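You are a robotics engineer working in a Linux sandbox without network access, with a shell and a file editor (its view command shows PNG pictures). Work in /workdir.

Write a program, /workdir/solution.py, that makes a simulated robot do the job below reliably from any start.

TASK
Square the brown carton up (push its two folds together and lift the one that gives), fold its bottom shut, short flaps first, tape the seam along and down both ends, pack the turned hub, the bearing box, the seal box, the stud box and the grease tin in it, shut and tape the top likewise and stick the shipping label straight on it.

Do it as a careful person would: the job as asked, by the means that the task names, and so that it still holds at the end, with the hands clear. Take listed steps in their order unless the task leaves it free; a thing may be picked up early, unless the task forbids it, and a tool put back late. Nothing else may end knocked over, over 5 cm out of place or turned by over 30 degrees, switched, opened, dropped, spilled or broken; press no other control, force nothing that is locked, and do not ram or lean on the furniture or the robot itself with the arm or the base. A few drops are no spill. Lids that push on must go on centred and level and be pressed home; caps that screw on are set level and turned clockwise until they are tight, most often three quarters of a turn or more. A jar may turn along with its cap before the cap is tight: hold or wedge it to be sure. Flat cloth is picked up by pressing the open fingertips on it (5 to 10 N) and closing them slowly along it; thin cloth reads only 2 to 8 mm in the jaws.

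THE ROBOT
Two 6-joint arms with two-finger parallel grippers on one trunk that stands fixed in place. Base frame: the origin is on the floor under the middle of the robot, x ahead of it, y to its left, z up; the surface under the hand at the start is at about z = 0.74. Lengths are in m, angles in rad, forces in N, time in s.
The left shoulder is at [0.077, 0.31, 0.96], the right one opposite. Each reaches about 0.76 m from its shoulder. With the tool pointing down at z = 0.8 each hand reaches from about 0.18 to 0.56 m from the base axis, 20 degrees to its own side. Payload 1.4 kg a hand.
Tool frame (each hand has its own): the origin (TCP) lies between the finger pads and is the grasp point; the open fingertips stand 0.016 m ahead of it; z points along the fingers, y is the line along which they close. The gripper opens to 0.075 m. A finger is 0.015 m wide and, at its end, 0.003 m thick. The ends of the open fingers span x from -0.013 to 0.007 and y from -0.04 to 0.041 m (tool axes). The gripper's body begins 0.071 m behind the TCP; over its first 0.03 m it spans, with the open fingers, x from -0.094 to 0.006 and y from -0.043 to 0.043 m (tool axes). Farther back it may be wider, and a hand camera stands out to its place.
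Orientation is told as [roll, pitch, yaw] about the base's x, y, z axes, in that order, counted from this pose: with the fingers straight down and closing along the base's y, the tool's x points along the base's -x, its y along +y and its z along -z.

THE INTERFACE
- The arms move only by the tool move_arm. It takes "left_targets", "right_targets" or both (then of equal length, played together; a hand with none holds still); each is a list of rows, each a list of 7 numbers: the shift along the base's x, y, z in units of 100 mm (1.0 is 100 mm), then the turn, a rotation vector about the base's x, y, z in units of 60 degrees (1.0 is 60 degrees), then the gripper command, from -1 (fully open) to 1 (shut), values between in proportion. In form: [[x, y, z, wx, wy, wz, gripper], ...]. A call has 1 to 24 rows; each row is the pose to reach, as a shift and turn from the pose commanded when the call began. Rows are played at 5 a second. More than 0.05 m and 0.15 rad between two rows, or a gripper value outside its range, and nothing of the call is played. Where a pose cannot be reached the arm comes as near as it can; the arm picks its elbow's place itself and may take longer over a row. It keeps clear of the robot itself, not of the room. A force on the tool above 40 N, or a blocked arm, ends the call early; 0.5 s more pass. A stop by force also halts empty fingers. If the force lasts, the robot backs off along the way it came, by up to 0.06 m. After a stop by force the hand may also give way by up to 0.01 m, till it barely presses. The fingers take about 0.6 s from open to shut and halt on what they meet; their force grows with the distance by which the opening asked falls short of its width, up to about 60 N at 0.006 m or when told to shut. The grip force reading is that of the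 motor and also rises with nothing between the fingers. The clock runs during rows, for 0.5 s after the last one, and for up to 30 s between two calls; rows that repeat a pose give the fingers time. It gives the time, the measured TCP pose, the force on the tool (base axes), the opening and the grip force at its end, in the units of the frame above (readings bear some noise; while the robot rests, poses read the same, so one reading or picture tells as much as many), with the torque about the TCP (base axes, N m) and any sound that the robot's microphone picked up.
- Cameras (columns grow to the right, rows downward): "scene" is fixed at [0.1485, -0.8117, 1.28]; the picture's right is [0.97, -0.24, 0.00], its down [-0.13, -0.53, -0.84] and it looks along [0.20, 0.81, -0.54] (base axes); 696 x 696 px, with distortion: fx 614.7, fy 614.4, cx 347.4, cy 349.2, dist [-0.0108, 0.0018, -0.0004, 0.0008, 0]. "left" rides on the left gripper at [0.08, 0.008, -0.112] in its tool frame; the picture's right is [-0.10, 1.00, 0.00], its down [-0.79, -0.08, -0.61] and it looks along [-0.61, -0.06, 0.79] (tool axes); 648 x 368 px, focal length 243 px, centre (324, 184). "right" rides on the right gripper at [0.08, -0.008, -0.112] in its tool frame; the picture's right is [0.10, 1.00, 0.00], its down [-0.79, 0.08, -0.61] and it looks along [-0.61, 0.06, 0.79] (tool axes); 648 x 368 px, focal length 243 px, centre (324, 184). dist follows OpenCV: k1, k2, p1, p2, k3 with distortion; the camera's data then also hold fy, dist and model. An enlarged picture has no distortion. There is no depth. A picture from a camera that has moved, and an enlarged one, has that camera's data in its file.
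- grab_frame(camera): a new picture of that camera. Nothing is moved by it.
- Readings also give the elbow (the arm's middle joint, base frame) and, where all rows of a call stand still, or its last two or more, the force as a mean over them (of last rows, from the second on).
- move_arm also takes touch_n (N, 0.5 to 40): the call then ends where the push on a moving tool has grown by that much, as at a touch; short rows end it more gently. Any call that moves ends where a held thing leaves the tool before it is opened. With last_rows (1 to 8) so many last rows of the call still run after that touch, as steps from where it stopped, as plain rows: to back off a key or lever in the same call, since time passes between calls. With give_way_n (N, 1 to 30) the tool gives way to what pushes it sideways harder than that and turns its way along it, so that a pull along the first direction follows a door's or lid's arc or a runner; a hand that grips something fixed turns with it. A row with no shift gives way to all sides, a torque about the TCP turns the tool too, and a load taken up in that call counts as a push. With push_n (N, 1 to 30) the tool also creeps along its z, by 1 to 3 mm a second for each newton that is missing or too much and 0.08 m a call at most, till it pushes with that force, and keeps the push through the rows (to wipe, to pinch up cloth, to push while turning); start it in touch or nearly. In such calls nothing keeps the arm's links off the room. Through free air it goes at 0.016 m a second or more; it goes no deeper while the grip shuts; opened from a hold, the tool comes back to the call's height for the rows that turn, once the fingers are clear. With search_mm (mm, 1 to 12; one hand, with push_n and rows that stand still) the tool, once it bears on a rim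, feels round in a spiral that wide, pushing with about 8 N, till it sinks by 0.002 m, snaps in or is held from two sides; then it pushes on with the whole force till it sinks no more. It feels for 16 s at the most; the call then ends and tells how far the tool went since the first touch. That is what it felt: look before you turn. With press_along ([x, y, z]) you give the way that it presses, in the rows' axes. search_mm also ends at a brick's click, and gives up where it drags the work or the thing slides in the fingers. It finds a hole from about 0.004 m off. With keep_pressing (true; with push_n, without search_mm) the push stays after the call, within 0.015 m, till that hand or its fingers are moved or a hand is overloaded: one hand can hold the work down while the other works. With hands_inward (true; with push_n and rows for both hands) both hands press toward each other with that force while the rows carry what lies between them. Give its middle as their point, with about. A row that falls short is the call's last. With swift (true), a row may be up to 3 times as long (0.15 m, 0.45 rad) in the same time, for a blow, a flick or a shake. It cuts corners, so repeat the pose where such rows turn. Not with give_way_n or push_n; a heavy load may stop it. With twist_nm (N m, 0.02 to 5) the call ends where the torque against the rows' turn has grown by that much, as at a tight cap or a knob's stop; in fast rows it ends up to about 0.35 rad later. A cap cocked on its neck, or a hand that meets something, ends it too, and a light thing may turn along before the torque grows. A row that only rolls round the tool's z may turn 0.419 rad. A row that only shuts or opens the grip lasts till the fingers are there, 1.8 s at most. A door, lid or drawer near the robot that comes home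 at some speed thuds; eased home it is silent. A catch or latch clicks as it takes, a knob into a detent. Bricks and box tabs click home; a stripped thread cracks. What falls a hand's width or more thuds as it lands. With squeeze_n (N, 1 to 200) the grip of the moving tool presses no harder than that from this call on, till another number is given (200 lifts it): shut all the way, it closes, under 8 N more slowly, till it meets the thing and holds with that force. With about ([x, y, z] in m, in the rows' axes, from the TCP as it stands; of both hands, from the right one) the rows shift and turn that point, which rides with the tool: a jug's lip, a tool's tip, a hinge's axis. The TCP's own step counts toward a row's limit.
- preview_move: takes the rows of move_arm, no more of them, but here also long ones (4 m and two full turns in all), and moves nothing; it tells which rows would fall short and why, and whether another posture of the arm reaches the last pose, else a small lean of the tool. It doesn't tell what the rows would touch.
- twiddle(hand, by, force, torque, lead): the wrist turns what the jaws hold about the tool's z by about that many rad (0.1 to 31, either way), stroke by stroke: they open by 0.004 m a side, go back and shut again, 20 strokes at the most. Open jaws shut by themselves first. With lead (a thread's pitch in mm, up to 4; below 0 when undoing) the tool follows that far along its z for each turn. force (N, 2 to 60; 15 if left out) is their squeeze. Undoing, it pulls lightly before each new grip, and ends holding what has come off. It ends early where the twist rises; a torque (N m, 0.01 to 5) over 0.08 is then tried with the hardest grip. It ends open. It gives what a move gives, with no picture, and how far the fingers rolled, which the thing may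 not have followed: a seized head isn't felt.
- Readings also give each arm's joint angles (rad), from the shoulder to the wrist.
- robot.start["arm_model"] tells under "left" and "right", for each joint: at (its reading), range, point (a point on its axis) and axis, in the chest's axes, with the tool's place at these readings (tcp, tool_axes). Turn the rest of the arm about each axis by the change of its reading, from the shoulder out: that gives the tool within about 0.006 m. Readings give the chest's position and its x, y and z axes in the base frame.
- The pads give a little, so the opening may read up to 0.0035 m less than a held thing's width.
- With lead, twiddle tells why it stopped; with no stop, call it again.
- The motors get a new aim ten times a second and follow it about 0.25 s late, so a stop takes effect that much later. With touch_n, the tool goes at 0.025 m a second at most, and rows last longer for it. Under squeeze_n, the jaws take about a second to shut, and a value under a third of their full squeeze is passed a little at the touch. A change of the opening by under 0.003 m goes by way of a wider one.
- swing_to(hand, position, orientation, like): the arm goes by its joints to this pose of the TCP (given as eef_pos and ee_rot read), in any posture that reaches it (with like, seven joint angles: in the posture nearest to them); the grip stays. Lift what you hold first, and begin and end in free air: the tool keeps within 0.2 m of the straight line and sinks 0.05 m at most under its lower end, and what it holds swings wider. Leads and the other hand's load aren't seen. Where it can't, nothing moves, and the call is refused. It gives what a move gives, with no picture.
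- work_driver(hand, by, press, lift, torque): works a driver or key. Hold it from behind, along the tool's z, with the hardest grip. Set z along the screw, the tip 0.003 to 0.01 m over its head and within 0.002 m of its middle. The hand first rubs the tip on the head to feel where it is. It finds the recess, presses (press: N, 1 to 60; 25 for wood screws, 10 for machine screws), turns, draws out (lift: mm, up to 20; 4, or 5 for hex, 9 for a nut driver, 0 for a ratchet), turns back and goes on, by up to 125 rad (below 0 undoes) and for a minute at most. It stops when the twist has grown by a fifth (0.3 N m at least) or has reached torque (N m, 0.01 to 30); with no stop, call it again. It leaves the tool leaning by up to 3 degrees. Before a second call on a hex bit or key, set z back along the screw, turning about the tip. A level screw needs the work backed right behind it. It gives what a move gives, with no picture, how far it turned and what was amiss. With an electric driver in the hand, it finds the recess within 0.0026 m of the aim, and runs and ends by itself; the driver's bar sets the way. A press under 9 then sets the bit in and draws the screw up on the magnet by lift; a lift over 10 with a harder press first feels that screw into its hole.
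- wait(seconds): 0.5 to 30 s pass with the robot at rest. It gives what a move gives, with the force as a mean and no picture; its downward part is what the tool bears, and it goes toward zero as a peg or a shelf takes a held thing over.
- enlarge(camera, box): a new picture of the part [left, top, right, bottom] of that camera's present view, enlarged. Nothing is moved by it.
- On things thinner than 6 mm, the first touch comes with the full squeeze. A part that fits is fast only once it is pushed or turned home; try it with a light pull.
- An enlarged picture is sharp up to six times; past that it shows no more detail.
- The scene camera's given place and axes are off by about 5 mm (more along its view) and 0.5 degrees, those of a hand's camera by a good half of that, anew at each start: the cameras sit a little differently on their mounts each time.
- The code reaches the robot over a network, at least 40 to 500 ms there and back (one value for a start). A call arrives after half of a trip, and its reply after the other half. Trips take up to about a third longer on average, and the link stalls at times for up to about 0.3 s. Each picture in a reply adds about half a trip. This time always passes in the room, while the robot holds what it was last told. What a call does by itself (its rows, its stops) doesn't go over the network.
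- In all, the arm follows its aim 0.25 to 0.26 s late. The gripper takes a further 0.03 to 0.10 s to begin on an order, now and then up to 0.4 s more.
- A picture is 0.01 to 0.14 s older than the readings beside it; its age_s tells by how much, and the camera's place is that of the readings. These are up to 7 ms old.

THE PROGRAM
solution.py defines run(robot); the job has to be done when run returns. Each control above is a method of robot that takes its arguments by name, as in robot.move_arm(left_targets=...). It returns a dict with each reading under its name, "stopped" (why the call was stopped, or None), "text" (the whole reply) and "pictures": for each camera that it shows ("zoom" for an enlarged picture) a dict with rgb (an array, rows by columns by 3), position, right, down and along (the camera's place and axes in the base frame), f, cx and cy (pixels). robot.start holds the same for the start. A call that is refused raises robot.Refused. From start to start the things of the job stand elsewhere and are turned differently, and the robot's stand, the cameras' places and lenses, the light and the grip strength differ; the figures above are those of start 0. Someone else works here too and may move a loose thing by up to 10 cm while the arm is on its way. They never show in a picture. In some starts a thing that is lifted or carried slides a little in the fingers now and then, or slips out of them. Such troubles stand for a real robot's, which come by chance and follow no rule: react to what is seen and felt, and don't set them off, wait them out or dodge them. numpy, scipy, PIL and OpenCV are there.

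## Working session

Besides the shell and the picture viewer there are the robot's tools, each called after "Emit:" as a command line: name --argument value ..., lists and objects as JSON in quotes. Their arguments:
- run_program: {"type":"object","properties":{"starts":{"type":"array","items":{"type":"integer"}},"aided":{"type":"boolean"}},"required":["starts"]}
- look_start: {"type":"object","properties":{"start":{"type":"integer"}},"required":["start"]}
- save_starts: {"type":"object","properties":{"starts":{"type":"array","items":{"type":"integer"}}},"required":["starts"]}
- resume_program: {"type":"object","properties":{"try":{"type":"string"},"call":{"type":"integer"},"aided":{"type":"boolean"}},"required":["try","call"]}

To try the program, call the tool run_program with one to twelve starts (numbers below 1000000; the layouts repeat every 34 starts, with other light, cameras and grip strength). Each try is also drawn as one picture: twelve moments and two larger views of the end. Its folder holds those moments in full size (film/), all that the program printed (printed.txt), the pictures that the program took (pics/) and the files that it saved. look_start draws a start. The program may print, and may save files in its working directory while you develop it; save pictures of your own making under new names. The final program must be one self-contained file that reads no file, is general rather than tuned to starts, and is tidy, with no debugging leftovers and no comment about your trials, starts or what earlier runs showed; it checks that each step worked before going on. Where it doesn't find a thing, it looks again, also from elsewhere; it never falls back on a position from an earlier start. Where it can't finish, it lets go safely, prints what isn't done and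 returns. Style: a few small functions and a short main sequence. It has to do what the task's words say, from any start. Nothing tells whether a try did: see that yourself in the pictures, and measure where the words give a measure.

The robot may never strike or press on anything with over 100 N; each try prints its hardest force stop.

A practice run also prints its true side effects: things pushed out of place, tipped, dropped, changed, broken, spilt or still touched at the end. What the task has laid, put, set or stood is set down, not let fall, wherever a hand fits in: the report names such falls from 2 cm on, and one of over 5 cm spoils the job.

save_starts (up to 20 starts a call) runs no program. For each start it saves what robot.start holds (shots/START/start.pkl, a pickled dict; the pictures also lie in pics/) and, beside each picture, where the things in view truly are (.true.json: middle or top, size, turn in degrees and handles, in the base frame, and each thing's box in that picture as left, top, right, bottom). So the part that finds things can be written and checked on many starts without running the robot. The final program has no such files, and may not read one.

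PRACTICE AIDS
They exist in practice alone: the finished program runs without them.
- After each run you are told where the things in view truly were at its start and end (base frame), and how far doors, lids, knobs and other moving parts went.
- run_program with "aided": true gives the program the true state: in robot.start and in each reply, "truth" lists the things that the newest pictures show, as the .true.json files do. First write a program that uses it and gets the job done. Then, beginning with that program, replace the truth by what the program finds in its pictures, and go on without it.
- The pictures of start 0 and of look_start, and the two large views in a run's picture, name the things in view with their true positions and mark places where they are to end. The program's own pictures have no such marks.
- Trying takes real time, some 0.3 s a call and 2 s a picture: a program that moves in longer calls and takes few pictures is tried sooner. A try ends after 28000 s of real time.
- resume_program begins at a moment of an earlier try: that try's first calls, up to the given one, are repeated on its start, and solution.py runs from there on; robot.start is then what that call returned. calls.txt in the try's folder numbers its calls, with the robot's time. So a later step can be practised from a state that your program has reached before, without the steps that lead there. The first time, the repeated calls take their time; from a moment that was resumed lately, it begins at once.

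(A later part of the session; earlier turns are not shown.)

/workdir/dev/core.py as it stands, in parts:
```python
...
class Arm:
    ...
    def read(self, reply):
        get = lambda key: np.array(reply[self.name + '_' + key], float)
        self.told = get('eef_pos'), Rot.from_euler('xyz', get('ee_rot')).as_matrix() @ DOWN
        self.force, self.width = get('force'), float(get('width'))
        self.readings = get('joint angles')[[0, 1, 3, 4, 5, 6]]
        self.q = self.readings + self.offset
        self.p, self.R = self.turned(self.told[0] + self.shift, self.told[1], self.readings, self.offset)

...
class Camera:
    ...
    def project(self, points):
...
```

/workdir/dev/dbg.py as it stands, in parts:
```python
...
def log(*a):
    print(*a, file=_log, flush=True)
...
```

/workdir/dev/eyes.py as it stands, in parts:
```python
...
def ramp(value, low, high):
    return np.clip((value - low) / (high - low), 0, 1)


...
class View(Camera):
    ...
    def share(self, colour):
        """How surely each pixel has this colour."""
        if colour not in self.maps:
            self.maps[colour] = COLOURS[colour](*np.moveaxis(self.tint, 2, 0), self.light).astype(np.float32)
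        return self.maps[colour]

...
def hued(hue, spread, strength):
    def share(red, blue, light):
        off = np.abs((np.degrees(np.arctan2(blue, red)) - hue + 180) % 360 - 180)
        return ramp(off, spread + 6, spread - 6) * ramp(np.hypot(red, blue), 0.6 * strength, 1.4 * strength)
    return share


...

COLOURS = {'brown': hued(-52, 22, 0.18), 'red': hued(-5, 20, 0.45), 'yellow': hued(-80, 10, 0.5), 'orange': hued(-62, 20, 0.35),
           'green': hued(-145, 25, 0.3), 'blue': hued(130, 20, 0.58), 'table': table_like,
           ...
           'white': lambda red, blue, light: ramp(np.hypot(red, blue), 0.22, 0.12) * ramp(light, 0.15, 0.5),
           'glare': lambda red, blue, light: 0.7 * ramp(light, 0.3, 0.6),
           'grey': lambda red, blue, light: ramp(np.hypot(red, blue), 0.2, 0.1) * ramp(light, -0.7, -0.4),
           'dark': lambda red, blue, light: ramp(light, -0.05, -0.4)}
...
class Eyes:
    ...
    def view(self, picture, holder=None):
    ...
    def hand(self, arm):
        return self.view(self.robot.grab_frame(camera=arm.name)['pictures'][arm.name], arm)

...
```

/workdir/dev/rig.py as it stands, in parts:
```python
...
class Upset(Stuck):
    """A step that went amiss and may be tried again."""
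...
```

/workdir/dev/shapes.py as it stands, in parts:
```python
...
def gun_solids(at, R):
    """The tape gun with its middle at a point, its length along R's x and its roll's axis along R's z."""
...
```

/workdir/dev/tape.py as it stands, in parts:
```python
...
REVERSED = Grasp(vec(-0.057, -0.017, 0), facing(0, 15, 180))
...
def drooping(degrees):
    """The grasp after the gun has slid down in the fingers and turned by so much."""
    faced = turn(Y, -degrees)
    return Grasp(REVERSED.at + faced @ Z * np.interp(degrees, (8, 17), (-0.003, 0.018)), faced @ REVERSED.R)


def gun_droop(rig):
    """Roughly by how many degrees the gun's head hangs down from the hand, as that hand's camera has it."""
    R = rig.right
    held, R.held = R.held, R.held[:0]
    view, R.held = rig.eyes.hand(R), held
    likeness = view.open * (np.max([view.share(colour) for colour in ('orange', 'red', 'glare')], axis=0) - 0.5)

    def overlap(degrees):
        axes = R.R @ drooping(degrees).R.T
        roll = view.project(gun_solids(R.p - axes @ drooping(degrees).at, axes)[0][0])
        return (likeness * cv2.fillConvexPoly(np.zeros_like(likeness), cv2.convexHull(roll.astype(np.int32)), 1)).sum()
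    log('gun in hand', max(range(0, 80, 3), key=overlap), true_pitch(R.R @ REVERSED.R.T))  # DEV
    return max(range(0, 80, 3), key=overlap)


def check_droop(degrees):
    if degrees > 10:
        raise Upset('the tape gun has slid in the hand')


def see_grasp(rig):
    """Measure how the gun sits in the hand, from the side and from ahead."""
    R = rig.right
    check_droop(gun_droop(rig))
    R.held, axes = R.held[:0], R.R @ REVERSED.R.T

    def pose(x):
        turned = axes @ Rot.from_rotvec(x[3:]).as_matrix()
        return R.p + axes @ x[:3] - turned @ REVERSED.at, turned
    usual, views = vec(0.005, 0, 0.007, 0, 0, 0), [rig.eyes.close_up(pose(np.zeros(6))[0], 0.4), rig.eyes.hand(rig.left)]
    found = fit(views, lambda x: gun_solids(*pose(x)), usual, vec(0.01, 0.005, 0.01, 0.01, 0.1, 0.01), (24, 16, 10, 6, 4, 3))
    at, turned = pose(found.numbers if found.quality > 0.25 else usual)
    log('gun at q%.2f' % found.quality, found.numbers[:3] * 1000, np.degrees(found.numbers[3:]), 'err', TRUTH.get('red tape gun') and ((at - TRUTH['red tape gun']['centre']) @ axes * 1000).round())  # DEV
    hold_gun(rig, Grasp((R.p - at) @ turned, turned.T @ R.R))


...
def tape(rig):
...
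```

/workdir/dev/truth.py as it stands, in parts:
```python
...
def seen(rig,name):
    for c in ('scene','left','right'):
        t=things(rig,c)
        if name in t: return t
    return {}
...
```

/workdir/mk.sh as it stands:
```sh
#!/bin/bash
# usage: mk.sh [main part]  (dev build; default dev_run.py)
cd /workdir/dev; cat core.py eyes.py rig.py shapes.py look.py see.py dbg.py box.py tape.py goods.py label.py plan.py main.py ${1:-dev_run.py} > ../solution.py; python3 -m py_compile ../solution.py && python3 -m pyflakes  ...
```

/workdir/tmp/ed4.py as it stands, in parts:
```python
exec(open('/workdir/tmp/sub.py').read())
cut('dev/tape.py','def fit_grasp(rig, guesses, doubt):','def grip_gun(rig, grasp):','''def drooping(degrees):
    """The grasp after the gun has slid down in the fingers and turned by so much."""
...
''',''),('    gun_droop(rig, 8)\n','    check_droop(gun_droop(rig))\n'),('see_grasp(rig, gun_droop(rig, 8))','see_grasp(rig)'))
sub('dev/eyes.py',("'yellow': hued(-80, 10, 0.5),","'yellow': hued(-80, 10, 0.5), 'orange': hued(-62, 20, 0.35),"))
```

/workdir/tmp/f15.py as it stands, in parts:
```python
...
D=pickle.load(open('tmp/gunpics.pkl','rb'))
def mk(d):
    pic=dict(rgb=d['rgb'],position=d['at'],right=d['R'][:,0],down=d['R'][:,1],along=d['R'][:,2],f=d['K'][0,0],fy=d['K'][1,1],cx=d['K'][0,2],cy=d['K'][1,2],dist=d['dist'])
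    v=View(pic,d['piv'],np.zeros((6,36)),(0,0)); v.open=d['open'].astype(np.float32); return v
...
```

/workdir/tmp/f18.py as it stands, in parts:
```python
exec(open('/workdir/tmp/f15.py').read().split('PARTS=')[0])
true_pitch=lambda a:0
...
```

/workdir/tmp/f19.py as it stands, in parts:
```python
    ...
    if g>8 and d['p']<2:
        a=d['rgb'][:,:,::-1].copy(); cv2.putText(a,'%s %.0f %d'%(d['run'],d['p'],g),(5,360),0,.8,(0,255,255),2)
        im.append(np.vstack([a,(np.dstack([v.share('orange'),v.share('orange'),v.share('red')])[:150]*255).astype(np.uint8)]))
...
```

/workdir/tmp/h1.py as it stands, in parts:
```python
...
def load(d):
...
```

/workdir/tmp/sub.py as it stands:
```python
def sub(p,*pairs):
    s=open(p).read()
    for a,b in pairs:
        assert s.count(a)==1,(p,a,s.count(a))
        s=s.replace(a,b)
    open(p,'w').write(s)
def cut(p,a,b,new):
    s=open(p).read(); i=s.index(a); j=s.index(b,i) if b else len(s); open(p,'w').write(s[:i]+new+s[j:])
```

```bash
cd /workdir; cat dev/see.py dev/label.py
```

```text
LOOKOUTS = (((0.30, 0.22, 0.99, -5, 0, 0), (0.28, -0.52, 0.98, -15, 0, 0)),
            ((0.42, 0.16, 0.95, -65, 15, 0), (0.38, -0.42, 0.95, 60, 15, 0)),
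            ((0.33, 0.02, 0.95, -35, 15, 35), (0.32, -0.30, 0.93, 0, 25, -30)),
            ((0.30, 0.30, 1.00, 0, 10, 0), (0.32, -0.06, 0.97, 25, 5, -10)),
            ((0.38, 0.20, 1.00, -15, 30, 0), (0.36, -0.49, 1.00, -32, 30, 0)))


def look_round(rig, up=0.0):
    """Views of the whole table from several sides; a hand that holds something stays where it is."""
    views = []
    for poses in LOOKOUTS:
        free = {arm: Aim(vec(*pose[:3]) + up * Z, facing(*pose[3:]), OPEN) for arm, pose in zip(rig.arms, poses) if not len(arm.held)}
        rig.travel(free)
        views += [rig.eyes.hand(arm) for arm in free]
    return views + [rig.eyes.fixed()]


def seek(rig, what, finder, at, arms):
    """What a finder makes of the views from here, or else of views from all round."""
    for up in (None, 0.06, 0.1):
        if up and any(arm.aim.push.any() for arm in rig.arms):
            raise Upset(f'the {what} is hidden')
        views = look_round(rig, up) if up else [rig.eyes.close_up(at)] + [rig.eyes.hand(arm) for arm in arms]
        if what != 'carton':
            if up:
                note_carton(rig, find_carton(views, [rig.carton], False) or rig.carton)
            for view in views:
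                view.hide(cuboid(rig.blocks['carton']))
        found = finder(views)
        if found is not None:
            return found
    raise Stuck(f'the {what} is not to be seen')


def note_carton(rig, carton):
    rig.carton, rig.blocks['carton'] = carton, carton.hull()
    check_carton(rig)  # DEV
    return carton


def see_carton(rig, *guesses):
    guesses = guesses or (rig.carton,)
    middle, loose = guesses[0].spot(0, 0, guesses[0].middle), np.any([guess.flaps[:4] != rig.carton.flaps[:4] for guess in guesses], axis=0)
    return note_carton(rig, seek(rig, 'carton', lambda views: find_carton(views, guesses, loose), middle, rig.arms))


def note_gun(rig, gun):
    rig.gun = gun
    rig.blocks.update(roll=gun.block((0.17, 0.125, 0.06), 0.068), handle=gun.block((0.14, 0.024, 0.046), -0.085, -0.017))
    check_spot(rig, 'red tape gun', gun)  # DEV
    return gun


def see_gun(rig, guess):
    def finder(views):
        views[1].doubt[2] = 0.009
        if len(views) > 3:
            return find_gun(views, table_places(0.02), range(-180, 180, 15))
        return find_gun(views, around(guess, 0.13, 0.015), guess.heading + np.arange(-45, 46, 15))
    return note_gun(rig, seek(rig, 'tape gun', finder, guess.at, [rig.right]))


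def note_label(rig, label):
    rig.label = label
    rig.blocks.update(feeder=label.block((0.123, 0.126, 0.079), 0.036), label=label.block((0.034, 0.066, 0.079), -0.035))
    check_spot(rig, 'shipping label', label.moved(degrees=-90))  # DEV
    return label


def see_label(rig, guess):
    finder = lambda views: find_label(views, around(guess, 0.12, 0.012), guess.heading + np.arange(-30, 31, 15))
    return note_label(rig, seek(rig, 'label', finder, guess.at, [rig.left]))


def label_views(rig, at):
    held, rig.left.held = rig.left.held, rig.left.held[:0]
    views = [rig.eyes.close_up(at, 0.3), rig.eyes.hand(rig.right)]
    rig.left.held = held
    return views


def see_held_label(rig, guess, z):
    """Where the label hangs over the table, as the left hand holds its near end at a height."""
    label, quality = fit_label(label_views(rig, guess(0, 0, z)), guess, z, 26, 8)
    log('note held label q%.2f' % quality, ((label.at - guess.at) @ guess.R * 1000).round(), round(label.heading - guess.heading, 1)); check_spot(rig, 'shipping label', label.moved(degrees=-90))  # DEV
    if quality < 0.25:
        rig.left.work_with(FINGERTIP)
        raise Upset('the label is not in the hand')
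    return label


def see_laid_label(rig):
    guess, z = see_carton(rig).spot.moved(0, LABEL_BERTH), rig.carton.rim + 0.002
    label, quality = fit_label(label_views(rig, guess(0, 0, z)), guess, z, 0, 1)
    log('note laid label q%.2f' % quality, ((label.at - guess.at) @ guess.R * 1000).round(), round(label.heading - guess.heading, 1), TRUTH.get('shipping label'), TRUTH.get('brown carton', {}).get('yaw'))  # DEV
    if quality < 0.3:
        raise Stuck('the label is not to be seen on the carton')
    return label


def note_good(rig, name, spot):
    rig.goods[name], rig.blocks[name] = spot, spot.block(GOODS[name])
    check_spot(rig, name, spot)  # DEV
    return spot


def open_places(rig, places, but=()):
    """Those of the places that lie on the free table and on no known thing."""
    return clear_of(within(places, rig.low + 0.015, rig.high - (0.045, 0.015)), rig.others(('table', 'label', *but)))


def see_good(rig, name, guess, arm):
    def finder(views):
        places = around(guess, 0.13, 0.008) if len(views) < 4 else table_places(0.012)
        return find_good(views, name, open_places(rig, places, [name]))
    return note_good(rig, name, seek(rig, name, finder, guess.at, [arm]))


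def take_stock(rig, views):
    """Set the cameras and arms right by the flat carton's outline and find all things; tells whether all were found."""
    carton, found = find_flat(views)
    log('flat q %.2f' % found.quality)  # DEV
    if found.quality < 0.55:
        return False
    views = rig.eyes.learn(found.errors, views)
    rig.note(rig.reply)
    for arm in rig.arms:
        arm.reset(OPEN)
    gun = find_gun(views, table_places(0.02), range(-180, 180, 15))
    label = find_label(views, table_places(0.015), range(-45, 46, 15))
    if gun is None or label is None:
        return False
    note_carton(rig, carton), note_gun(rig, gun), note_label(rig, label)
    rig.low, rig.high = free_table(views, carton.spot, [carton.hull(), label.block((0.15, 0.12, 0.07), 0.02)])
    rig.blocks['table'] = Block(vec(rig.low[0] + 0.4, 0, TABLE - 0.1), np.eye(3), vec(0.4, 1, 0.1))
    rig.blocks['leaflet'] = Block(vec(rig.high[0] + 0.145, 0, TABLE + 0.1), turn(Y, 20), vec(0.1, 1, 0.18))
    log('table', rig.low, rig.high)  # DEV
    for name in PAINT:
        spot = find_good(views, name, open_places(rig, table_places(0.012), [name]))
        if spot is None:
            return False
        note_good(rig, name, spot)
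    return True


def survey(rig):
    first = [rig.eyes.view(rig.robot.start['pictures'][name], arm) for name, arm in (('scene', None), ('left', rig.left), ('right', rig.right))]
    if not (take_stock(rig, first + look_round(rig)) or any(take_stock(rig, look_round(rig, up)) for up in (0.0, 0.04))):
        raise Stuck('not all things of the job are to be seen')


def pinch_aim(label, z, style, back=0.0, width=0.0):
    """The aim for jaws over and under the label's near end."""
    faced = facing(label.heading + style[0], *style[1:])
    return Aim(label(-0.035, 0, z) - back * unit(faced[:, 2] * (1, 1, 0)), faced, jaws(width))


def label_style(rig, carton):
    """How the left hand can both take the label and lay it on the carton, and how easy that is."""
    L, berth = rig.left, carton.spot.moved(0, LABEL_BERTH)
    near, shut = rig.others(('label', 'feeder', 'carton')), carton.bent(range(4), 90).hull()

    def eases(style):
        yield from (rig.ease(L, pinch_aim(rig.label, LABEL_HEIGHT + up, style, back, 0.03), near + [shut]) for up, back in ((0, 0), (0, 0.035), (0.07, 0.03)))
        yield from (rig.ease(L, pinch_aim(berth, carton.rim + 0.006, style, back), near) for back in (0, 0.04))
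    return best_of([(off, lean, roll) for off in (0, -15, 15, -30) for lean in (75, 68, 82) for roll in (-90, 90)], eases, 0.1)


def take_label(rig):
    """Pinch the end that juts out and peel the label off its feeder."""
    L, before = rig.left, rig.label
    park(rig, rig.right)
    rig.travel({L: Aim(before(-0.06, 0, 0.17), facing(heading(before.at - L.shoulder), 35), OPEN)})
    label = see_label(rig, before)
    rig.pinch, ease = label_style(rig, rig.carton)
    log('note pinch', rig.pinch, ease)  # DEV
    aim = lambda up, *how: pinch_aim(label, LABEL_HEIGHT + up, rig.pinch, *how)
    rig.travel({L: aim(0.015, 0.035, 0.03)})
    for back in (0.028, 0):
        rig.follow({L: [aim(0, back, 0.03)]}, speed=0.05)
        rig.settle(L)
    rig.go(L, grip=SHUT, hold=3)
    L.work_with(FINGERTIP, NO_LOAD, [(0, 0, z, 0.035) for z in (0.04, 0.08)])
    rig.follow({L: [aim(0.07, 0.035)]}, speed=0.04)


def lay_label(rig):
    """Lay the label on the far long flap, pin it with the right hand and draw the left one out from under it."""
    L, R = rig.arms
    aim = lambda up, *how: pinch_aim(berth, top + up, rig.pinch, *how)
    top, berth = rig.carton.rim + 0.003, rig.carton.spot.moved(0, LABEL_BERTH)
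    watch = Aim(berth(0.07, 0, top + 0.11), facing(berth.heading + 150, 15), SHUT)
    goal = berth = arrive(rig, {L: aim(0.07), R: watch}).spot.moved(0, LABEL_BERTH)
    rig.follow({L: [aim(0.052)]}, speed=0.1)
    rig.settle(L)
    seen = see_held_label(rig, berth, top + 0.052)
    berth = Spot(goal.at - (seen(-0.035) - berth(-0.035)), 2 * goal.heading - seen.heading)
    for up in (0.045, 0.025, 0.012, 0.004):
        rig.follow({L: [aim(up)]}, speed=0.04)
        rig.settle(L, within=0.002, tries=1)
    rig.follow({R: [Aim(goal(0.025, 0, top + 0.02))]}, speed=0.1)
    rig.settle(R, within=0.002)
    rig.follow({R: [Aim(goal(0.025, 0, top), push=-7 * Z)]}, speed=0.04, hold=2)
    L.work_with(FINGERTIP)
    rig.follow({L: [aim(0.007, 0, 0.008)]}, hold=2)
    rig.follow({L: [aim(0.007, 0.045, 0.008)]}, speed=0.03)
    rig.follow({L: [aim(0.06, 0.07, 0.008)], R: [Aim(goal(0.025, 0, top + 0.02))]}, speed=0.1)
    park(rig, L)


def inspect_label(rig):
    way = heading(rig.carton.spot.at - rig.right.shoulder)
    rig.travel({rig.right: Aim(Spot(rig.carton.spot(0, LABEL_BERTH), way)(-0.04, 0, rig.carton.rim + 0.11), facing(way, 12), SHUT)})
    return see_laid_label(rig)


def smooth_label(rig, label):
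    """Stroke the label down from its middle to both ends, along its middle and along its edges."""
    R = rig.right
    faced = facing(heading(label.at - R.shoulder), 25)
    for v in (0, -0.021, 0.021):
        for way in (-1, 1):
            aim = lambda u, up, press=0: Aim(label(u * way, v, rig.carton.rim + 0.003 + up), faced, SHUT, -press * Z)
            rig.follow({R: [aim(0, 0.015)]}, speed=0.1)
            rig.settle(R, within=0.003)
            rig.follow({R: [aim(0, 0, 8), aim(0.02, 0, 8), aim(0.05, 0, 8), aim(0.05, 0.015)]}, speed=0.04)


def stick_label(rig):
    def lay():
        if not len(rig.left.held):
            bring(rig, station)
            take_label(rig)
        lay_label(rig)
        done.add('laid')

    def smooth():
        smooth_label(rig, inspect_label(rig))
        done.add('smoothed')
    done, station = set(), labelling_station(rig)[0]
    until(rig, 'lay the label on the carton', lambda: 'laid' in done, lay, 4)
    until(rig, 'smooth the label down', lambda: 'smoothed' in done, smooth, 3)
    askew = inspect_label(rig).heading - rig.carton.spot.heading
    if abs(askew) > 8:
        raise Stuck(f'the label is {abs(askew):.0f} degrees askew')
```

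```bash
cd /workdir; export OMP_NUM_THREADS=1; cat > tmp/f20.py <<'E'
exec(open('/workdir/tmp/f15.py').read().split('PARTS=')[0])
true_pitch=lambda a:0
from types import SimpleNamespace as NS
ims=[]
for d in D:
    v=mk(d)
    rig=NS(right=NS(held=np.zeros((0,4)),R=REVERSED.R,p=np.zeros(3)),eyes=NS(hand=lambda a:v))
    g=gun_droop(rig)
    if (g>=9 and d['p']<5) or (d['run'][-3:]=='185' and g==15 and len(ims)<3):
        im=d['rgb'].copy()
        for deg,c in ((0,(0,255,0)),(g,(255,0,255))):
            axes=REVERSED.R@drooping(deg).R.T
            roll=v.project(gun_solids(-axes@drooping(deg).at,axes)[0][0])
            cv2.polylines(im,[cv2.convexHull(roll.astype(np.int32))],True,c,1)
        cv2.putText(im,'%s %.0f %d'%(d['run'][-3:],d['p'],g),(5,20),0,.7,(0,0,0),2)
        ims.append(im[:,150:500])
print(len(ims))
ims=ims[:8]
while len(ims)%4: ims.append(ims[0]*0)
cv2.imwrite('tmp/o.png',np.vstack([np.hstack(ims[i:i+4]) for i in range(0,len(ims),4)])[...,::-1])
E
python3 tmp/f20.py
```

```text
7
```

View /workdir/tmp/o.png

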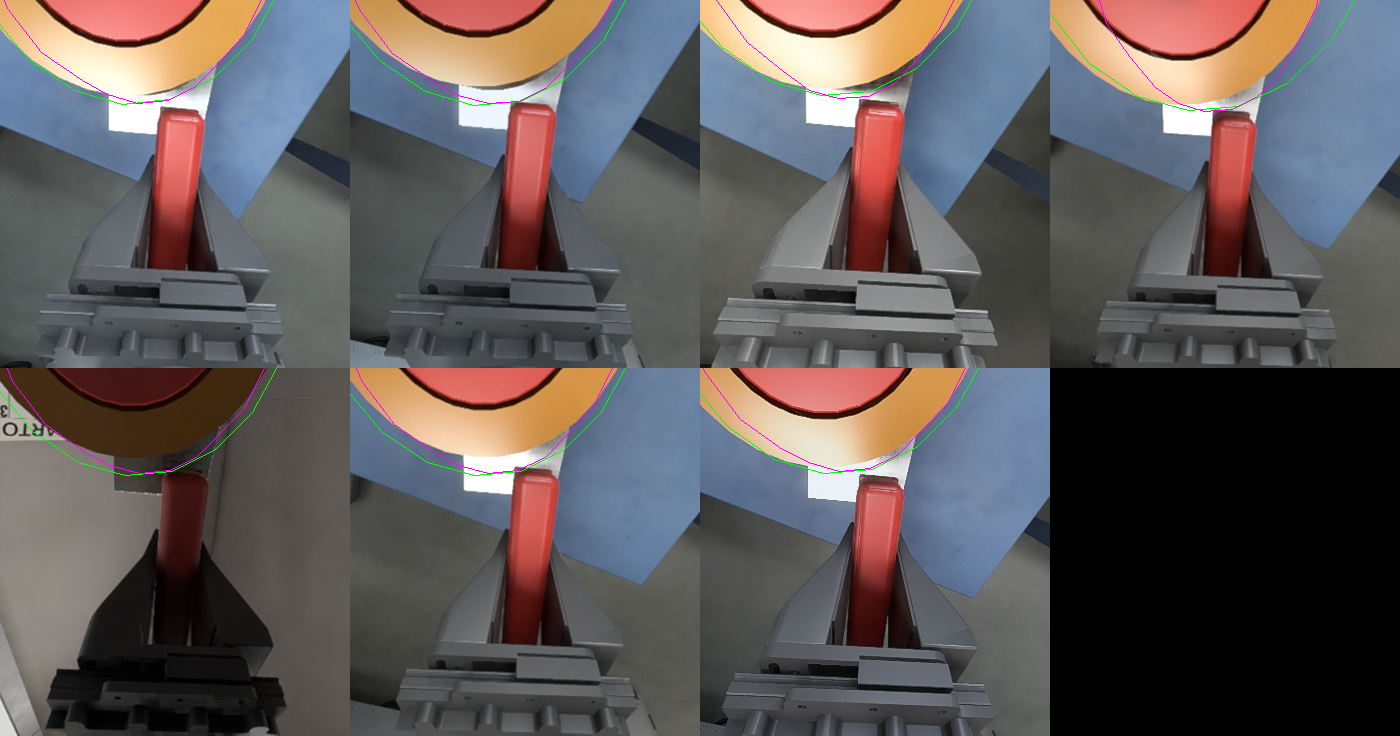

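```bash
cd /workdir; export OMP_NUM_THREADS=1; grep -n "def gun_solids" -A14 dev/shapes.py; cat > tmp/f21.py <<'E'
exec(open('/workdir/tmp/f15.py').read().split('PARTS=')[0])
print(len(D),D[0].keys())
ims=[];seen=set()
for d in D:
    k=(d['run'][-3:],round(d['p']/4))
    if d['p']>5 and k not in seen:
        seen.add(k)
        im=d['rgb'].copy()
        cv2.putText(im,'%s %.0f'%(d['run'][-3:],d['p']),(160,360),0,.7,(255,255,0),2)
        ims.append(im[:,150:500])
print(len(ims))
ims=ims[:12]
while len(ims)%4: ims.append(ims[0]*0)
cv2.imwrite('tmp/o.png',np.vstack([np.hstack(ims[i:i+4]) for i in range(0,len(ims),4)])[...,::-1])
E
python3 tmp/f21.py
```

```text
86:def gun_solids(at, R):
87-    """The tape gun with its middle at a point, its length along R's x and its roll's axis along R's z."""
88-    parts = [(drum(ORIGIN, 0.054, -0.022, 0.026, 0.037, 0.0085), 'brown'),
89-             (drum(ORIGIN, 0.036, 0.0262, 0.027, 0.037, 0.0085), 'red'),
90-             (drum(ORIGIN, 0.012, -0.023, 0.025, 0.1415, -0.0505), 'thing'),
91-             (cuboid(Block(ORIGIN(-0.09, -0.017, 0.001), ORIGIN.R, vec(0.063, 0.0095, 0.015))), 'red')]
92-    return [(at + (points - ORIGIN.at) @ R.T, colour) for points, colour in parts]
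93-
94-
95-def lying_gun(spot):
96-    return gun_solids(spot(0, 0, GUN_HEIGHT), spot.R)
97-
98-
99-def label_solids(spot):
100-    """The label, and the feeder that it juts out of."""
177 dict_keys(['run', 'n', 'p', 'rgb', 'K', 'dist', 'at', 'R', 'down', 'tcp', 'width', 'piv', 'open', 'shift'])
9
```

View /workdir/tmp/o.png

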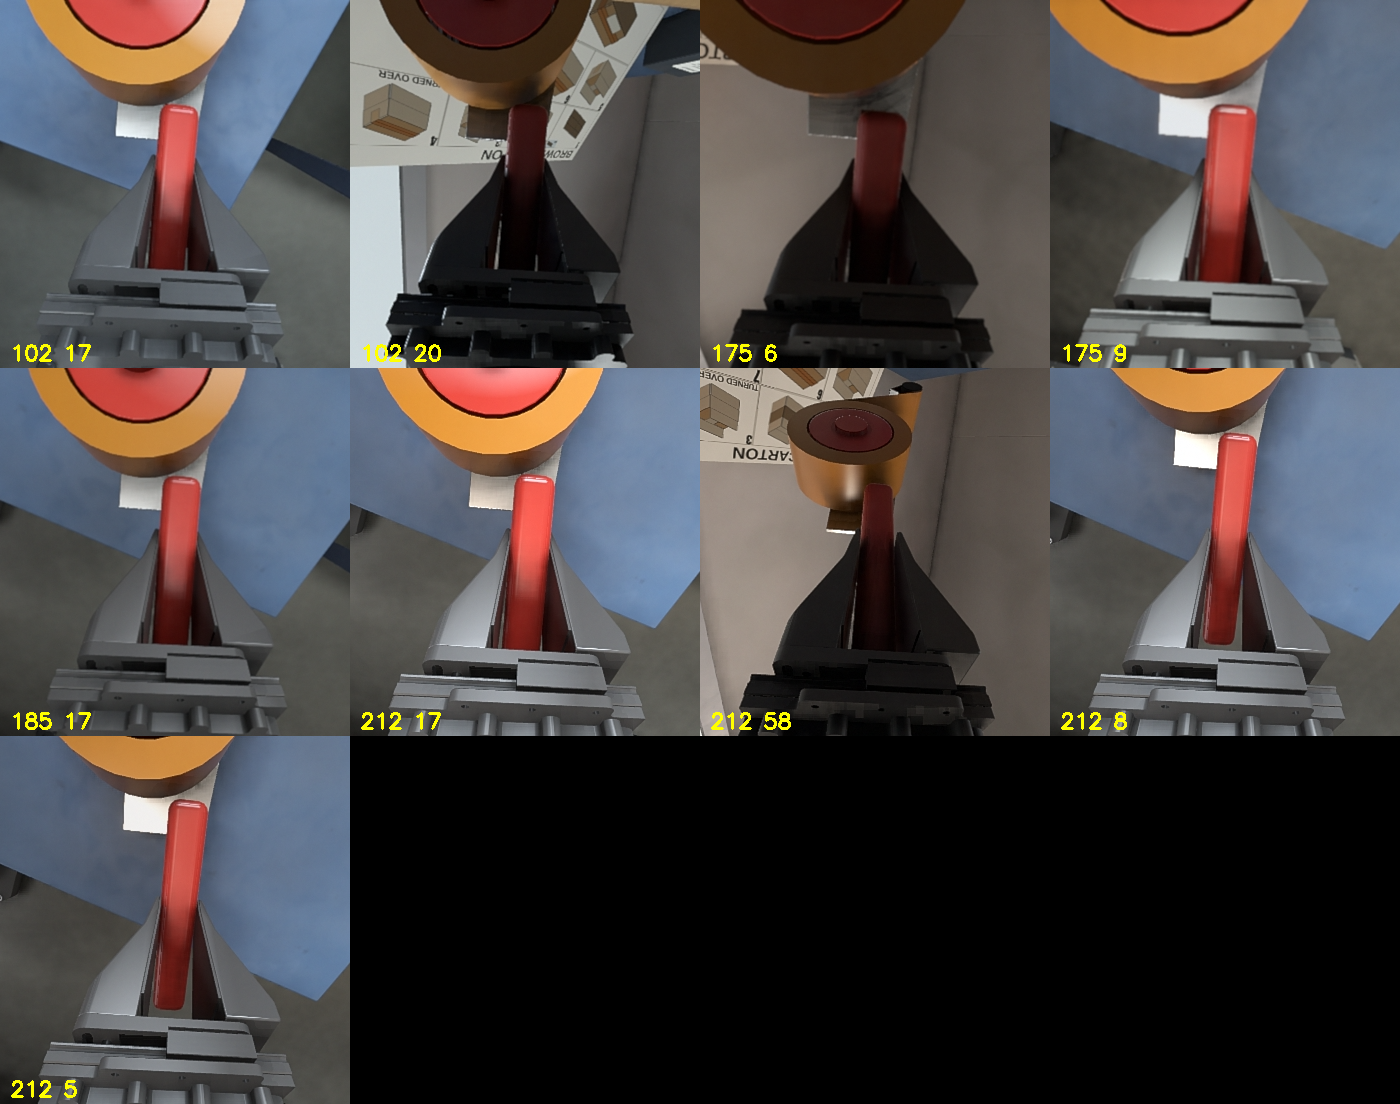

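```bash
cd /workdir; export OMP_NUM_THREADS=1; python3 - <<'E'
exec(open('/workdir/tmp/sub.py').read())
sub('dev/tape.py',("""        return (likeness * cv2.fillConvexPoly(np.zeros_like(likeness), cv2.convexHull(roll.astype(np.int32)), 1)).sum()
""","""        inside = cv2.fillConvexPoly(np.zeros_like(likeness), cv2.convexHull(roll.astype(np.int32)), 1) > 0
        return max(np.roll(likeness, aside, axis=1)[inside].sum() for aside in range(-32, 33, 8))
"""))
E
./mk.sh; time python3 tmp/f18.py | grep ':'
```

```text
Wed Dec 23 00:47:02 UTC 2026
t93 -0:9 1:6
102 3:6 4:6 3:9 17:18 20:30
104 0:36 0:18 0:15 1:15
144 1:18 1:6
175 6:3 4:6 5:6 9:9 6:3 9:9
185 17:15 17:12 17:15 0:6 0:6 1:9
193 1:12 1:6
212 17:15 58:60 16:24 8:24 5:24 5:24 5:24 5:24
real	0m26.684s
user	0m25.056s
sys	0m1.215s
```

```bash
cd /workdir; export OMP_NUM_THREADS=1; sed -i "s/ or (d\['run'\]\[-3:\]=='185' and g==15 and len(ims)<3)//; s/ims.append(im\[:,150:500\])/sh=np.max([v.share(c) for c in ('orange','red','glare')],axis=0)*v.open; ims.append(np.vstack([im[:160,120:520],np.dstack([sh*255]*3).astype(np.uint8)[:160,120:520]]))/" tmp/f20.py; python3 tmp/f20.py
```

```text
9
```

View /workdir/tmp/o.png

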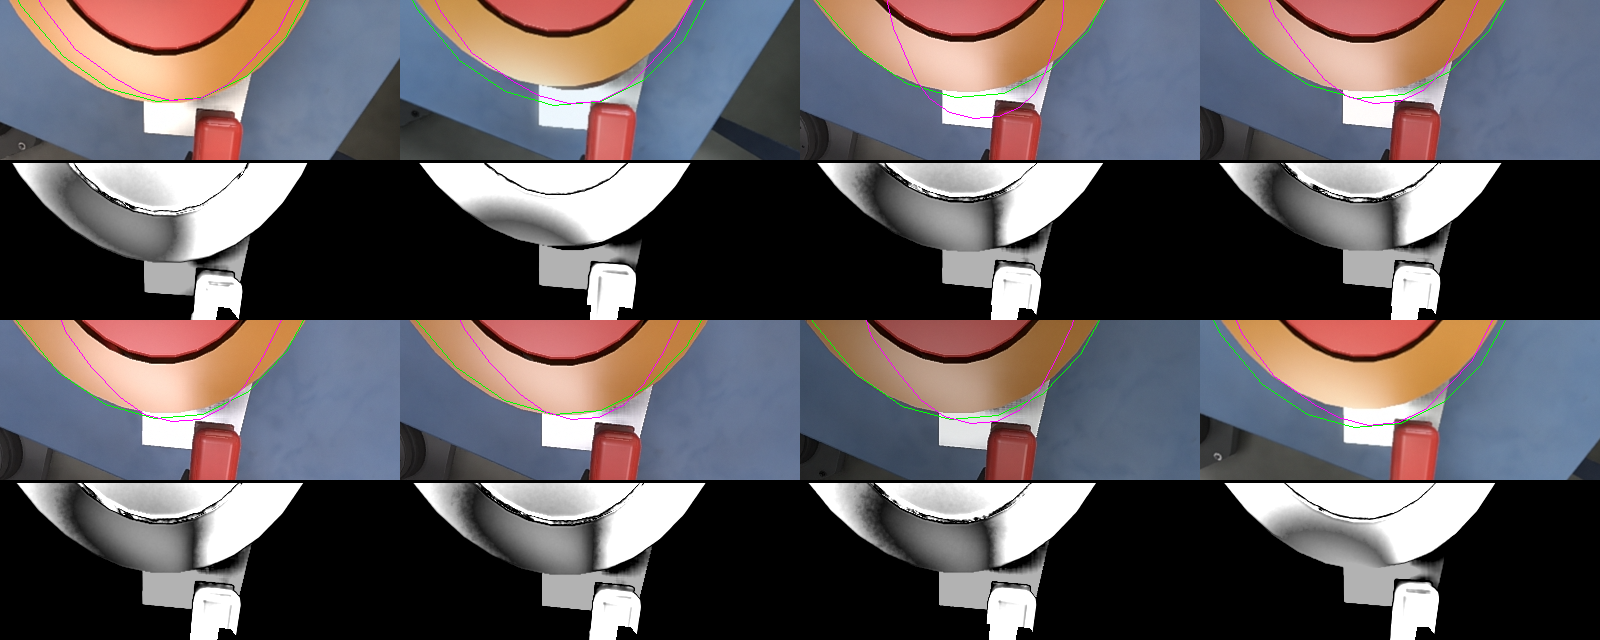

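```bash
cd /workdir; export OMP_NUM_THREADS=1; python3 - <<'E'
exec(open('/workdir/tmp/sub.py').read())
sub('dev/eyes.py',("           'glare': lambda red, blue, light: 0.7 * ramp(light, 0.3, 0.6),\n",""),(" 'orange': hued(-62, 20, 0.35),",""))
cut('dev/tape.py','def gun_droop(rig):','def check_droop','''def gun_droop(rig):
    """Roughly by how many degrees the gun's head hangs down from the hand, by the size of the roll's red core in its camera."""
    R = rig.right
    held, R.held = R.held, R.held[:0]
    view, R.held = rig.eyes.hand(R), held
    outlines = cv2.findContours(np.uint8(view.open * view.share('red') > 0.5), cv2.RETR_EXTERNAL, cv2.CHAIN_APPROX_SIMPLE)[0]
    core = min(outlines, key=lambda outline: outline[:, 0, 1].min() + 1e3 * (cv2.contourArea(outline) < 400), default=np.zeros((1, 1, 2)))
    filled = lambda pixels: cv2.fillConvexPoly(np.zeros_like(view.open), cv2.convexHull(pixels.astype(np.int32)), 1)
    likeness = view.open * (filled(core) - 0.5)

    def overlap(degrees):
        axes = R.R @ drooping(degrees).R.T
        disc = view.project(gun_solids(R.p - axes @ drooping(degrees).at, axes)[1][0])
        disc = disc + (core[:, 0].max(axis=0) - disc.max(axis=0)) * (0, 1)
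        return max((likeness * filled(disc + (aside, 0))).sum() for aside in range(-40, 41, 4))
    log('gun in hand', max(range(0, 80, 3), key=overlap), true_pitch(R.R @ REVERSED.R.T))  # DEV
    return max(range(0, 80, 3), key=overlap)


''')
E
./mk.sh; time python3 tmp/f18.py | grep ':'
```

```text
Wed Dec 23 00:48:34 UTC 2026
t75 0:9
102 4:0 17:15 20:12
175 6:0 4:0 5:0 9:0 6:0 9:0
185 17:12 17:12 17:15
212 17:12 58:63 16:45 8:27 5:27 5:27 5:27 5:27
real	0m36.958s
user	0m35.258s
sys	0m1.247s
```

```bash
cd /workdir; export OMP_NUM_THREADS=1; cat > tmp/f22.py <<'E'
exec(open('/workdir/tmp/f15.py').read().split('PARTS=')[0])
rows=[]
for d in D:
    view=mk(d)
    outlines = cv2.findContours(np.uint8(view.open * view.share('red') > 0.5), cv2.RETR_EXTERNAL, cv2.CHAIN_APPROX_NONE)[0]
    core = min(outlines, key=lambda outline: outline[:, 0, 1].min() + 1e3 * (cv2.contourArea(outline) < 400))
    x,y,w,h=cv2.boundingRect(core)
    rows.append(((w*w/4+h*h)/2/h,w,h,y,d['run'][-3:],round(d['p'])))
rows.sort()
for r in rows[:26]+rows[26::15]: print('%.0f'%r[0],r[1:])
E
python3 tmp/f22.py
```

```text
44 (87, 43, 41, '212', 58)
66 (73, 11, 3, '212', 16)
74 (141, 51, 3, '185', 17)
74 (141, 51, 3, '185', 17)
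75 (137, 45, 3, '102', 17)
75 (138, 46, 3, '102', 20)
75 (143, 52, 3, '185', 17)
79 (143, 45, 3, '212', 17)
93 (139, 31, 3, '102', 3)
94 (159, 44, 3, 't75', 0)
94 (159, 44, 3, 't75', 0)
94 (151, 38, 3, '104', 1)
94 (157, 42, 3, 't75', 0)
94 (157, 42, 3, 't75', 0)
95 (153, 39, 3, '104', 0)
95 (140, 31, 3, '175', 9)
95 (159, 43, 3, 't75', 1)
95 (149, 36, 3, '175', 9)
95 (158, 42, 3, '171', 0)
95 (158, 42, 3, 't75', 1)
95 (162, 45, 3, 't75', 1)
96 (151, 37, 3, '144', 1)
96 (151, 37, 3, '185', 0)
96 (157, 41, 3, '102', 3)
96 (148, 35, 3, '185', 1)
96 (145, 33, 3, '183', 1)
96 (159, 42, 3, '171', 0)
98 (165, 45, 3, '102', 0)
100 (150, 34, 3, '104', 0)
101 (162, 41, 3, '181', 0)
101 (153, 35, 3, 't68', 0)
102 (173, 48, 3, '139', 0)
102 (164, 41, 3, '171', 0)
104 (171, 45, 3, '189', 1)
105 (158, 36, 3, '229', 0)
106 (175, 46, 3, 't93', 2)
110 (166, 38, 3, '229', 0)
```

```bash
cd /workdir; export OMP_NUM_THREADS=1; python3 - <<'E'
exec(open('/workdir/tmp/sub.py').read())
cut('dev/tape.py','def gun_droop(rig):','def see_grasp','''def gun_droop(rig):
    """Roughly by how many degrees the gun has slid down in the fingers: the roll's red core then looks smaller from the hand."""
    R = rig.right
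    held, R.held = R.held, R.held[:0]
    view, R.held = rig.eyes.hand(R), held
    outlines = cv2.findContours(np.uint8(view.open * view.share('red') > 0.5), cv2.RETR_EXTERNAL, cv2.CHAIN_APPROX_SIMPLE)[0]
    wide, high = max((cv2.boundingRect(outline)[2:] for outline in outlines), default=(1, 1))
    radius = min(wide ** 2 / (8 * high) + high / 2, 0.75 * wide) / view.K[0, 0]
    log('gun in hand %.3f' % radius, true_pitch(R.R @ REVERSED.R.T))  # DEV
    return np.interp(radius, (0.18, 0.31, 0.38), (58, 17, 0))


def check_droop(rig):
    if gun_droop(rig) > 8:
        raise Upset('the tape gun has slid in the hand')


''')
s=open('dev/tape.py').read().replace('check_droop(gun_droop(rig))','check_droop(rig)');open('dev/tape.py','w').write(s)
E
./mk.sh; time python3 tmp/f18.py | grep ':'; python3 - <<'E'
import pickle,numpy as np
D=pickle.load(open('/workdir/tmp/gunpics.pkl','rb'))
print(sorted({round(d['K'][0,0]) for d in D}))
E
ls runs | tail -5; cat dev/dbg.py; cat at.sh
```

```text
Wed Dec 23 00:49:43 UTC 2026
102 4:0 17:17 20:17
175 6:0 4:0 5:0 9:0 6:0 9:0
185 17:18 17:17 17:18
212 17:12 58:58 16:43 8:58 5:58 5:58 5:58 5:58
[243]
064_start193
065_start204
065_start211
065_start212
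065_start229


# ---- development only ----
import os, time, json, pickle, glob
np.set_printoptions(precision=3, suppress=True, linewidth=200)
_log = open('trace.txt', 'a')
TRUTH, SEEN = {}, []
def log(*a):
    print(*a, file=_log, flush=True)
def _trace(self, arm, reply):
    extra = [k + ':' + str(reply[k])[:80] for k in reply if not k.startswith(('left_', 'right_', 'chest')) and k not in ('truth', 'pictures', 'text', 'time', 'stopped') and 'joints allow' not in k and 'stop' not in k]
    f = lambda v, k=1: ','.join('%d' % round(x * k) for x in v)
    log(arm.name[0].upper(), 't%.0f' % reply['time'], 'at', f(arm.at, 1000), 'e', f(arm.at - arm.aim.at, 1000),
        'd', f(np.degrees(rotvec(arm.R @ arm.aim.R.T))), 'F', f(arm.force), 'w%.1f' % (1000 * arm.width), 'c%d/%d' % (1000 * np.linalg.norm(arm.sent[0] - arm.p), np.degrees(np.linalg.norm(rotvec(arm.sent[1] @ arm.R.T)))), reply['stopped'] or '', *extra)
Rig.trace = _trace
def last_pic():
    return os.path.basename(max(glob.glob('pics/*.png') or ['p/0_-'], key=lambda f: (int(f.split('/')[1].split('_')[0]), f)))[:-4]
def start_no():
    return int(os.getcwd().rsplit('start', 1)[1].split('_')[0])
def wrap(d, p): return (d + p / 2) % p - p / 2
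class Spy:
    def __init__(self, robot): self.r, self.start, self.Refused, self.t = robot, robot.start, robot.Refused, robot.start['time']
    def __getattr__(self, name):
        def call(**k):
            r = getattr(self.r, name)(**k); self.t = r.get('time', self.t)
            if name in ('move_arm',): TRUTH.clear()
            for t in r.get('truth') or []: TRUTH[t['name'].replace('brown carton ', '')] = t
            return r
        return call
_view = Eyes.view
def _view2(self, picture, holder=None):
    with open('views.pkl', 'ab') as f:
        pickle.dump((last_pic(), {k: v for k, v in picture.items() if k != 'rgb'}, holder and holder.name, {k: v for k, v in RIG.reply.items() if k.startswith(('left_', 'right_', 'time'))}, self.errors, [a.held for a in self.arms], getattr(RIG, 'carton', None) and (RIG.carton.spot.at, RIG.carton.spot.heading, *RIG.carton[1:]), dict(TRUTH)), f)
    return _view(self, picture, holder)
Eyes.view = _view2
def nows():
    return ' '.join('%s=%d' % (''.join(w[0] for w in k.split()), round(v['now'])) for k, v in sorted(TRUTH.items()) if 'now' in v and abs(v['now']) > 2 and k not in ('back wall', 'right wall'))
def check_carton(rig):
    c, t = rig.carton, TRUTH.get('brown carton'); e = ''
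    if t:
        sn, co = sincos(c.wall)
        front = c.base(0, 0) if not c.standing else c.spot(-.075 * co, -.0735 * sn) if c.flaps[4] < 45 else c.spot(0, .0735)
        e = 'err %d,%d,%.0f' % (*((front - t['centre']) @ c.spot.R * 1000)[:2].round(), wrap(c.spot.heading - t['yaw'], 180)) + (' tilt %s' % t.get('tilt') if abs(wrap(t.get('tilt', 0), 90)) > 2 else '')
    log('##', last_pic()[:3], '%.3f,%.3f,%.0f w%.0f' % (*c.spot.at[:2], c.spot.heading, c.wall), c.flaps[:4].round().astype(int), e, nows())
def check_spot(rig, name, s):
    t = TRUTH.get(name)
    log('#', name[:8], '%.3f,%.3f,%.0f' % (*s.at[:2], s.heading), 'err %d,%d,%.0f' % (*((s.at - t['centre']) * 1000)[:2].round(), wrap(s.heading - t['yaw'], 1 if name in ROUND else 90)) if t else '')
def true_pitch(axes):
    g = TRUTH.get('red tape gun')
    if g:
        v = (np.array(g['centre']) - g['handles'][0]) @ axes
        return 'T%.1f' % -np.degrees(np.arctan2(v[2], v[0]))
def in_box(c):
    w = [np.array(TRUTH[k]['centre']) for k in ('left wall', 'right wall') if k in TRUTH]; t = TRUTH.get('brown carton')
    mid = np.mean(w, axis=0) if len(w) == 2 else t['centre'] - .0785 * c.spot.n if t else c.spot.at
    return str(len(w)) + ' ' + ' '.join('%s %d,%d,%d t%d' % (k[:3], *((TRUTH[k]['centre'] - mid) @ c.spot.R * 1000)[:2].round(), 1000 * (TRUTH[k]['centre'][2] - TABLE), TRUTH[k]['tilt']) for k in BERTHS if k in TRUTH and np.linalg.norm(TRUTH[k]['centre'] - mid) < .12)
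def shot(rig, tag, p, size=.45):
    rig.eyes.close_up(p, size); log('shot', last_pic()[:3], tag, nows())
def freeze(v):
    return ('Spot', v.at, v.heading) if isinstance(v, Spot) else (type(v).__name__, *map(freeze, v)) if isinstance(v, tuple) and hasattr(v, '_fields') else {k: freeze(x) for k, x in v.items()} if isinstance(v, dict) else ('T', *map(freeze, v)) if isinstance(v, tuple) else ('v', v)
def thaw(v):
    return {k: thaw(x) for k, x in v.items()} if isinstance(v, dict) else v[1] if v[0] == 'v' else Spot(*v[1:]) if v[0] == 'Spot' else tuple(map(thaw, v[1:])) if v[0] == 'T' else globals()[v[0]](*map(thaw, v[1:]))
def checkpoint(rig, k, name):
    rig.note(rig.robot.wait(seconds=0.5))
    state = {n: freeze(v) for n, v in vars(rig).items() if n not in ('robot', 'left', 'right', 'arms', 'reply', 'eyes')}
    pickle.dump((name, state, rig.eyes.errors, [{n: freeze(v) for n, v in vars(a).items()} for a in rig.arms], rig.start0), open('/workdir/ckpt/%d_%.2f.pkl' % (start_no(), rig.robot.t), 'wb'))
    log('=====', name, 't=%.2f' % rig.robot.t, 'cpu %.0f' % time.process_time(), time.strftime('%T'))
def resumed(robot):
    global RIG
    s = robot.start
    if s['time'] < 1:
        RIG = Rig(Spy(robot)); RIG.start0 = {k: v for k, v in s.items() if k != 'truth'}
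        pickle.dump(RIG.start0, open('start.pkl', 'wb'))
        return RIG, None
    f = min(glob.glob('/workdir/ckpt/%d_*.pkl' % start_no()), key=lambda f: abs(float(f.split('_')[-1][:-4]) - s['time']))
    name, state, errors, arms, start0 = pickle.load(open(f, 'rb')); log('resume', f, name, s['time'])
    spy = Spy(robot); spy.start = start0; pickle.dump(start0, open('start.pkl', 'wb'))
    RIG = rig = Rig(spy); rig.eyes.learn(errors, [])
    for n, v in state.items(): setattr(rig, n, thaw(v))
    for a, d in zip(rig.arms, arms): vars(a).update({n: thaw(v) for n, v in d.items()})
    rig.note(s)
    return rig, name
def run_steps(robot, steps):
    rig, name = resumed(robot)
    names = [n for n, _ in steps]
    for k, (n, step) in list(enumerate(steps))[names.index(name) if name else 0:]:
        if k and n != name: checkpoint(rig, k, n)
        try: step(rig)
        except Exception as e:
            import traceback; log('note FAIL', n, repr(e), [(f.name, f.lineno) for f in traceback.extract_tb(e.__traceback__)][2:]); print('FAIL', n, repr(e)[:100]); let_go(rig); return
    checkpoint(rig, 99, 'end')
#!/bin/bash
# at.sh run_dir_prefix : call numbers of checkpoints
cd /workdir; for d in runs/$1*; do echo -n "$(basename $d): "; grep "^=====" $d/trace.txt | while read a n t r; do t=${t#t=}; awk -v t=$t -v n=$n '$4=="wait" && ($2-t)^2<0.01 {printf "%s=%s ", n, $1}' $d/calls.txt; done; echo; done
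real	0m6.152s
user	0m4.985s
sys	0m1.143s
```

```bash
cd /workdir; grep -n "robot's body" runs/065_start204/trace.txt | head -8 | cut -c1-330; n=$(grep -n "robot's body" runs/065_start204/trace.txt | sed -n 1p | cut -d: -f1); echo; grep -h -o "would meet[^.;]*" runs/06*/trace.txt | sort | uniq -c; grep -l "robot's body" runs/0[56]*/trace.txt
```

```text
990:R t1212 at 350,-170,846 e 26,-59,49 d -19,-8,-8 F -1,-2,5 w21.8 c37/7  right hand out of reach, approached as far as the arm can:row 1 (row 1: the arm would meet the robot's body; short by 0.027 m and 0.0 rad)
1017:L t1262 at 320,-108,812 e 31,36,24 d 2,0,0 F 1,1,2 w59.6 c52/8  left hand out of reach, approached as far as the arm can:row 2 (row 2: the arm would meet the robot's body; short by 0.022 m and 0.017 ra
1018:L t1262 at 320,-108,812 e 0,0,0 d 0,0,0 F 1,1,2 w59.6 c11/6  left hand out of reach, approached as far as the arm can:row 2 (row 2: the arm would meet the robot's body; short by 0.022 m and 0.017 ra
1019:L t1263 at 320,-108,812 e 31,36,24 d 2,0,0 F 0,0,1 w59.6 c52/8  left hand out of reach, approached as far as the arm can:row 1 (row 1: the arm would meet the robot's body; short by 0.027 m and 0.017 ra
1020:L t1263 at 320,-108,812 e 0,0,0 d 0,0,0 F 0,0,1 w59.6 c11/6  left hand out of reach, approached as far as the arm can:row 1 (row 1: the arm would meet the robot's body; short by 0.027 m and 0.017 ra
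1021:L t1264 at 320,-108,812 e 31,36,24 d 2,0,0 F 0,0,0 w59.6 c52/8  left hand out of reach, approached as far as the arm can:row 1 (row 1: the arm would meet the robot's body; short by 0.026 m and 0.017 ra
1022:L t1264 at 320,-108,812 e 0,0,0 d 0,0,0 F 0,0,0 w59.6 c11/6  left hand out of reach, approached as far as the arm can:row 1 (row 1: the arm would meet the robot's body; short by 0.026 m and 0.017 ra
1024:L t1265 at 320,-108,812 e 19,-33,-82 d 0,0,0 F 0,0,1 w59.6 c100/6  left hand out of reach, approached as far as the arm can:row 2 (row 2: the arm would meet the robot's body; short by 0.015 m and 0.0 rad)

     51 would meet the other arm
     60 would meet the robot's body
runs/059_start68/trace.txt
runs/063_start157/trace.txt
runs/064_start186/trace.txt
runs/065_start204/trace.txt
```

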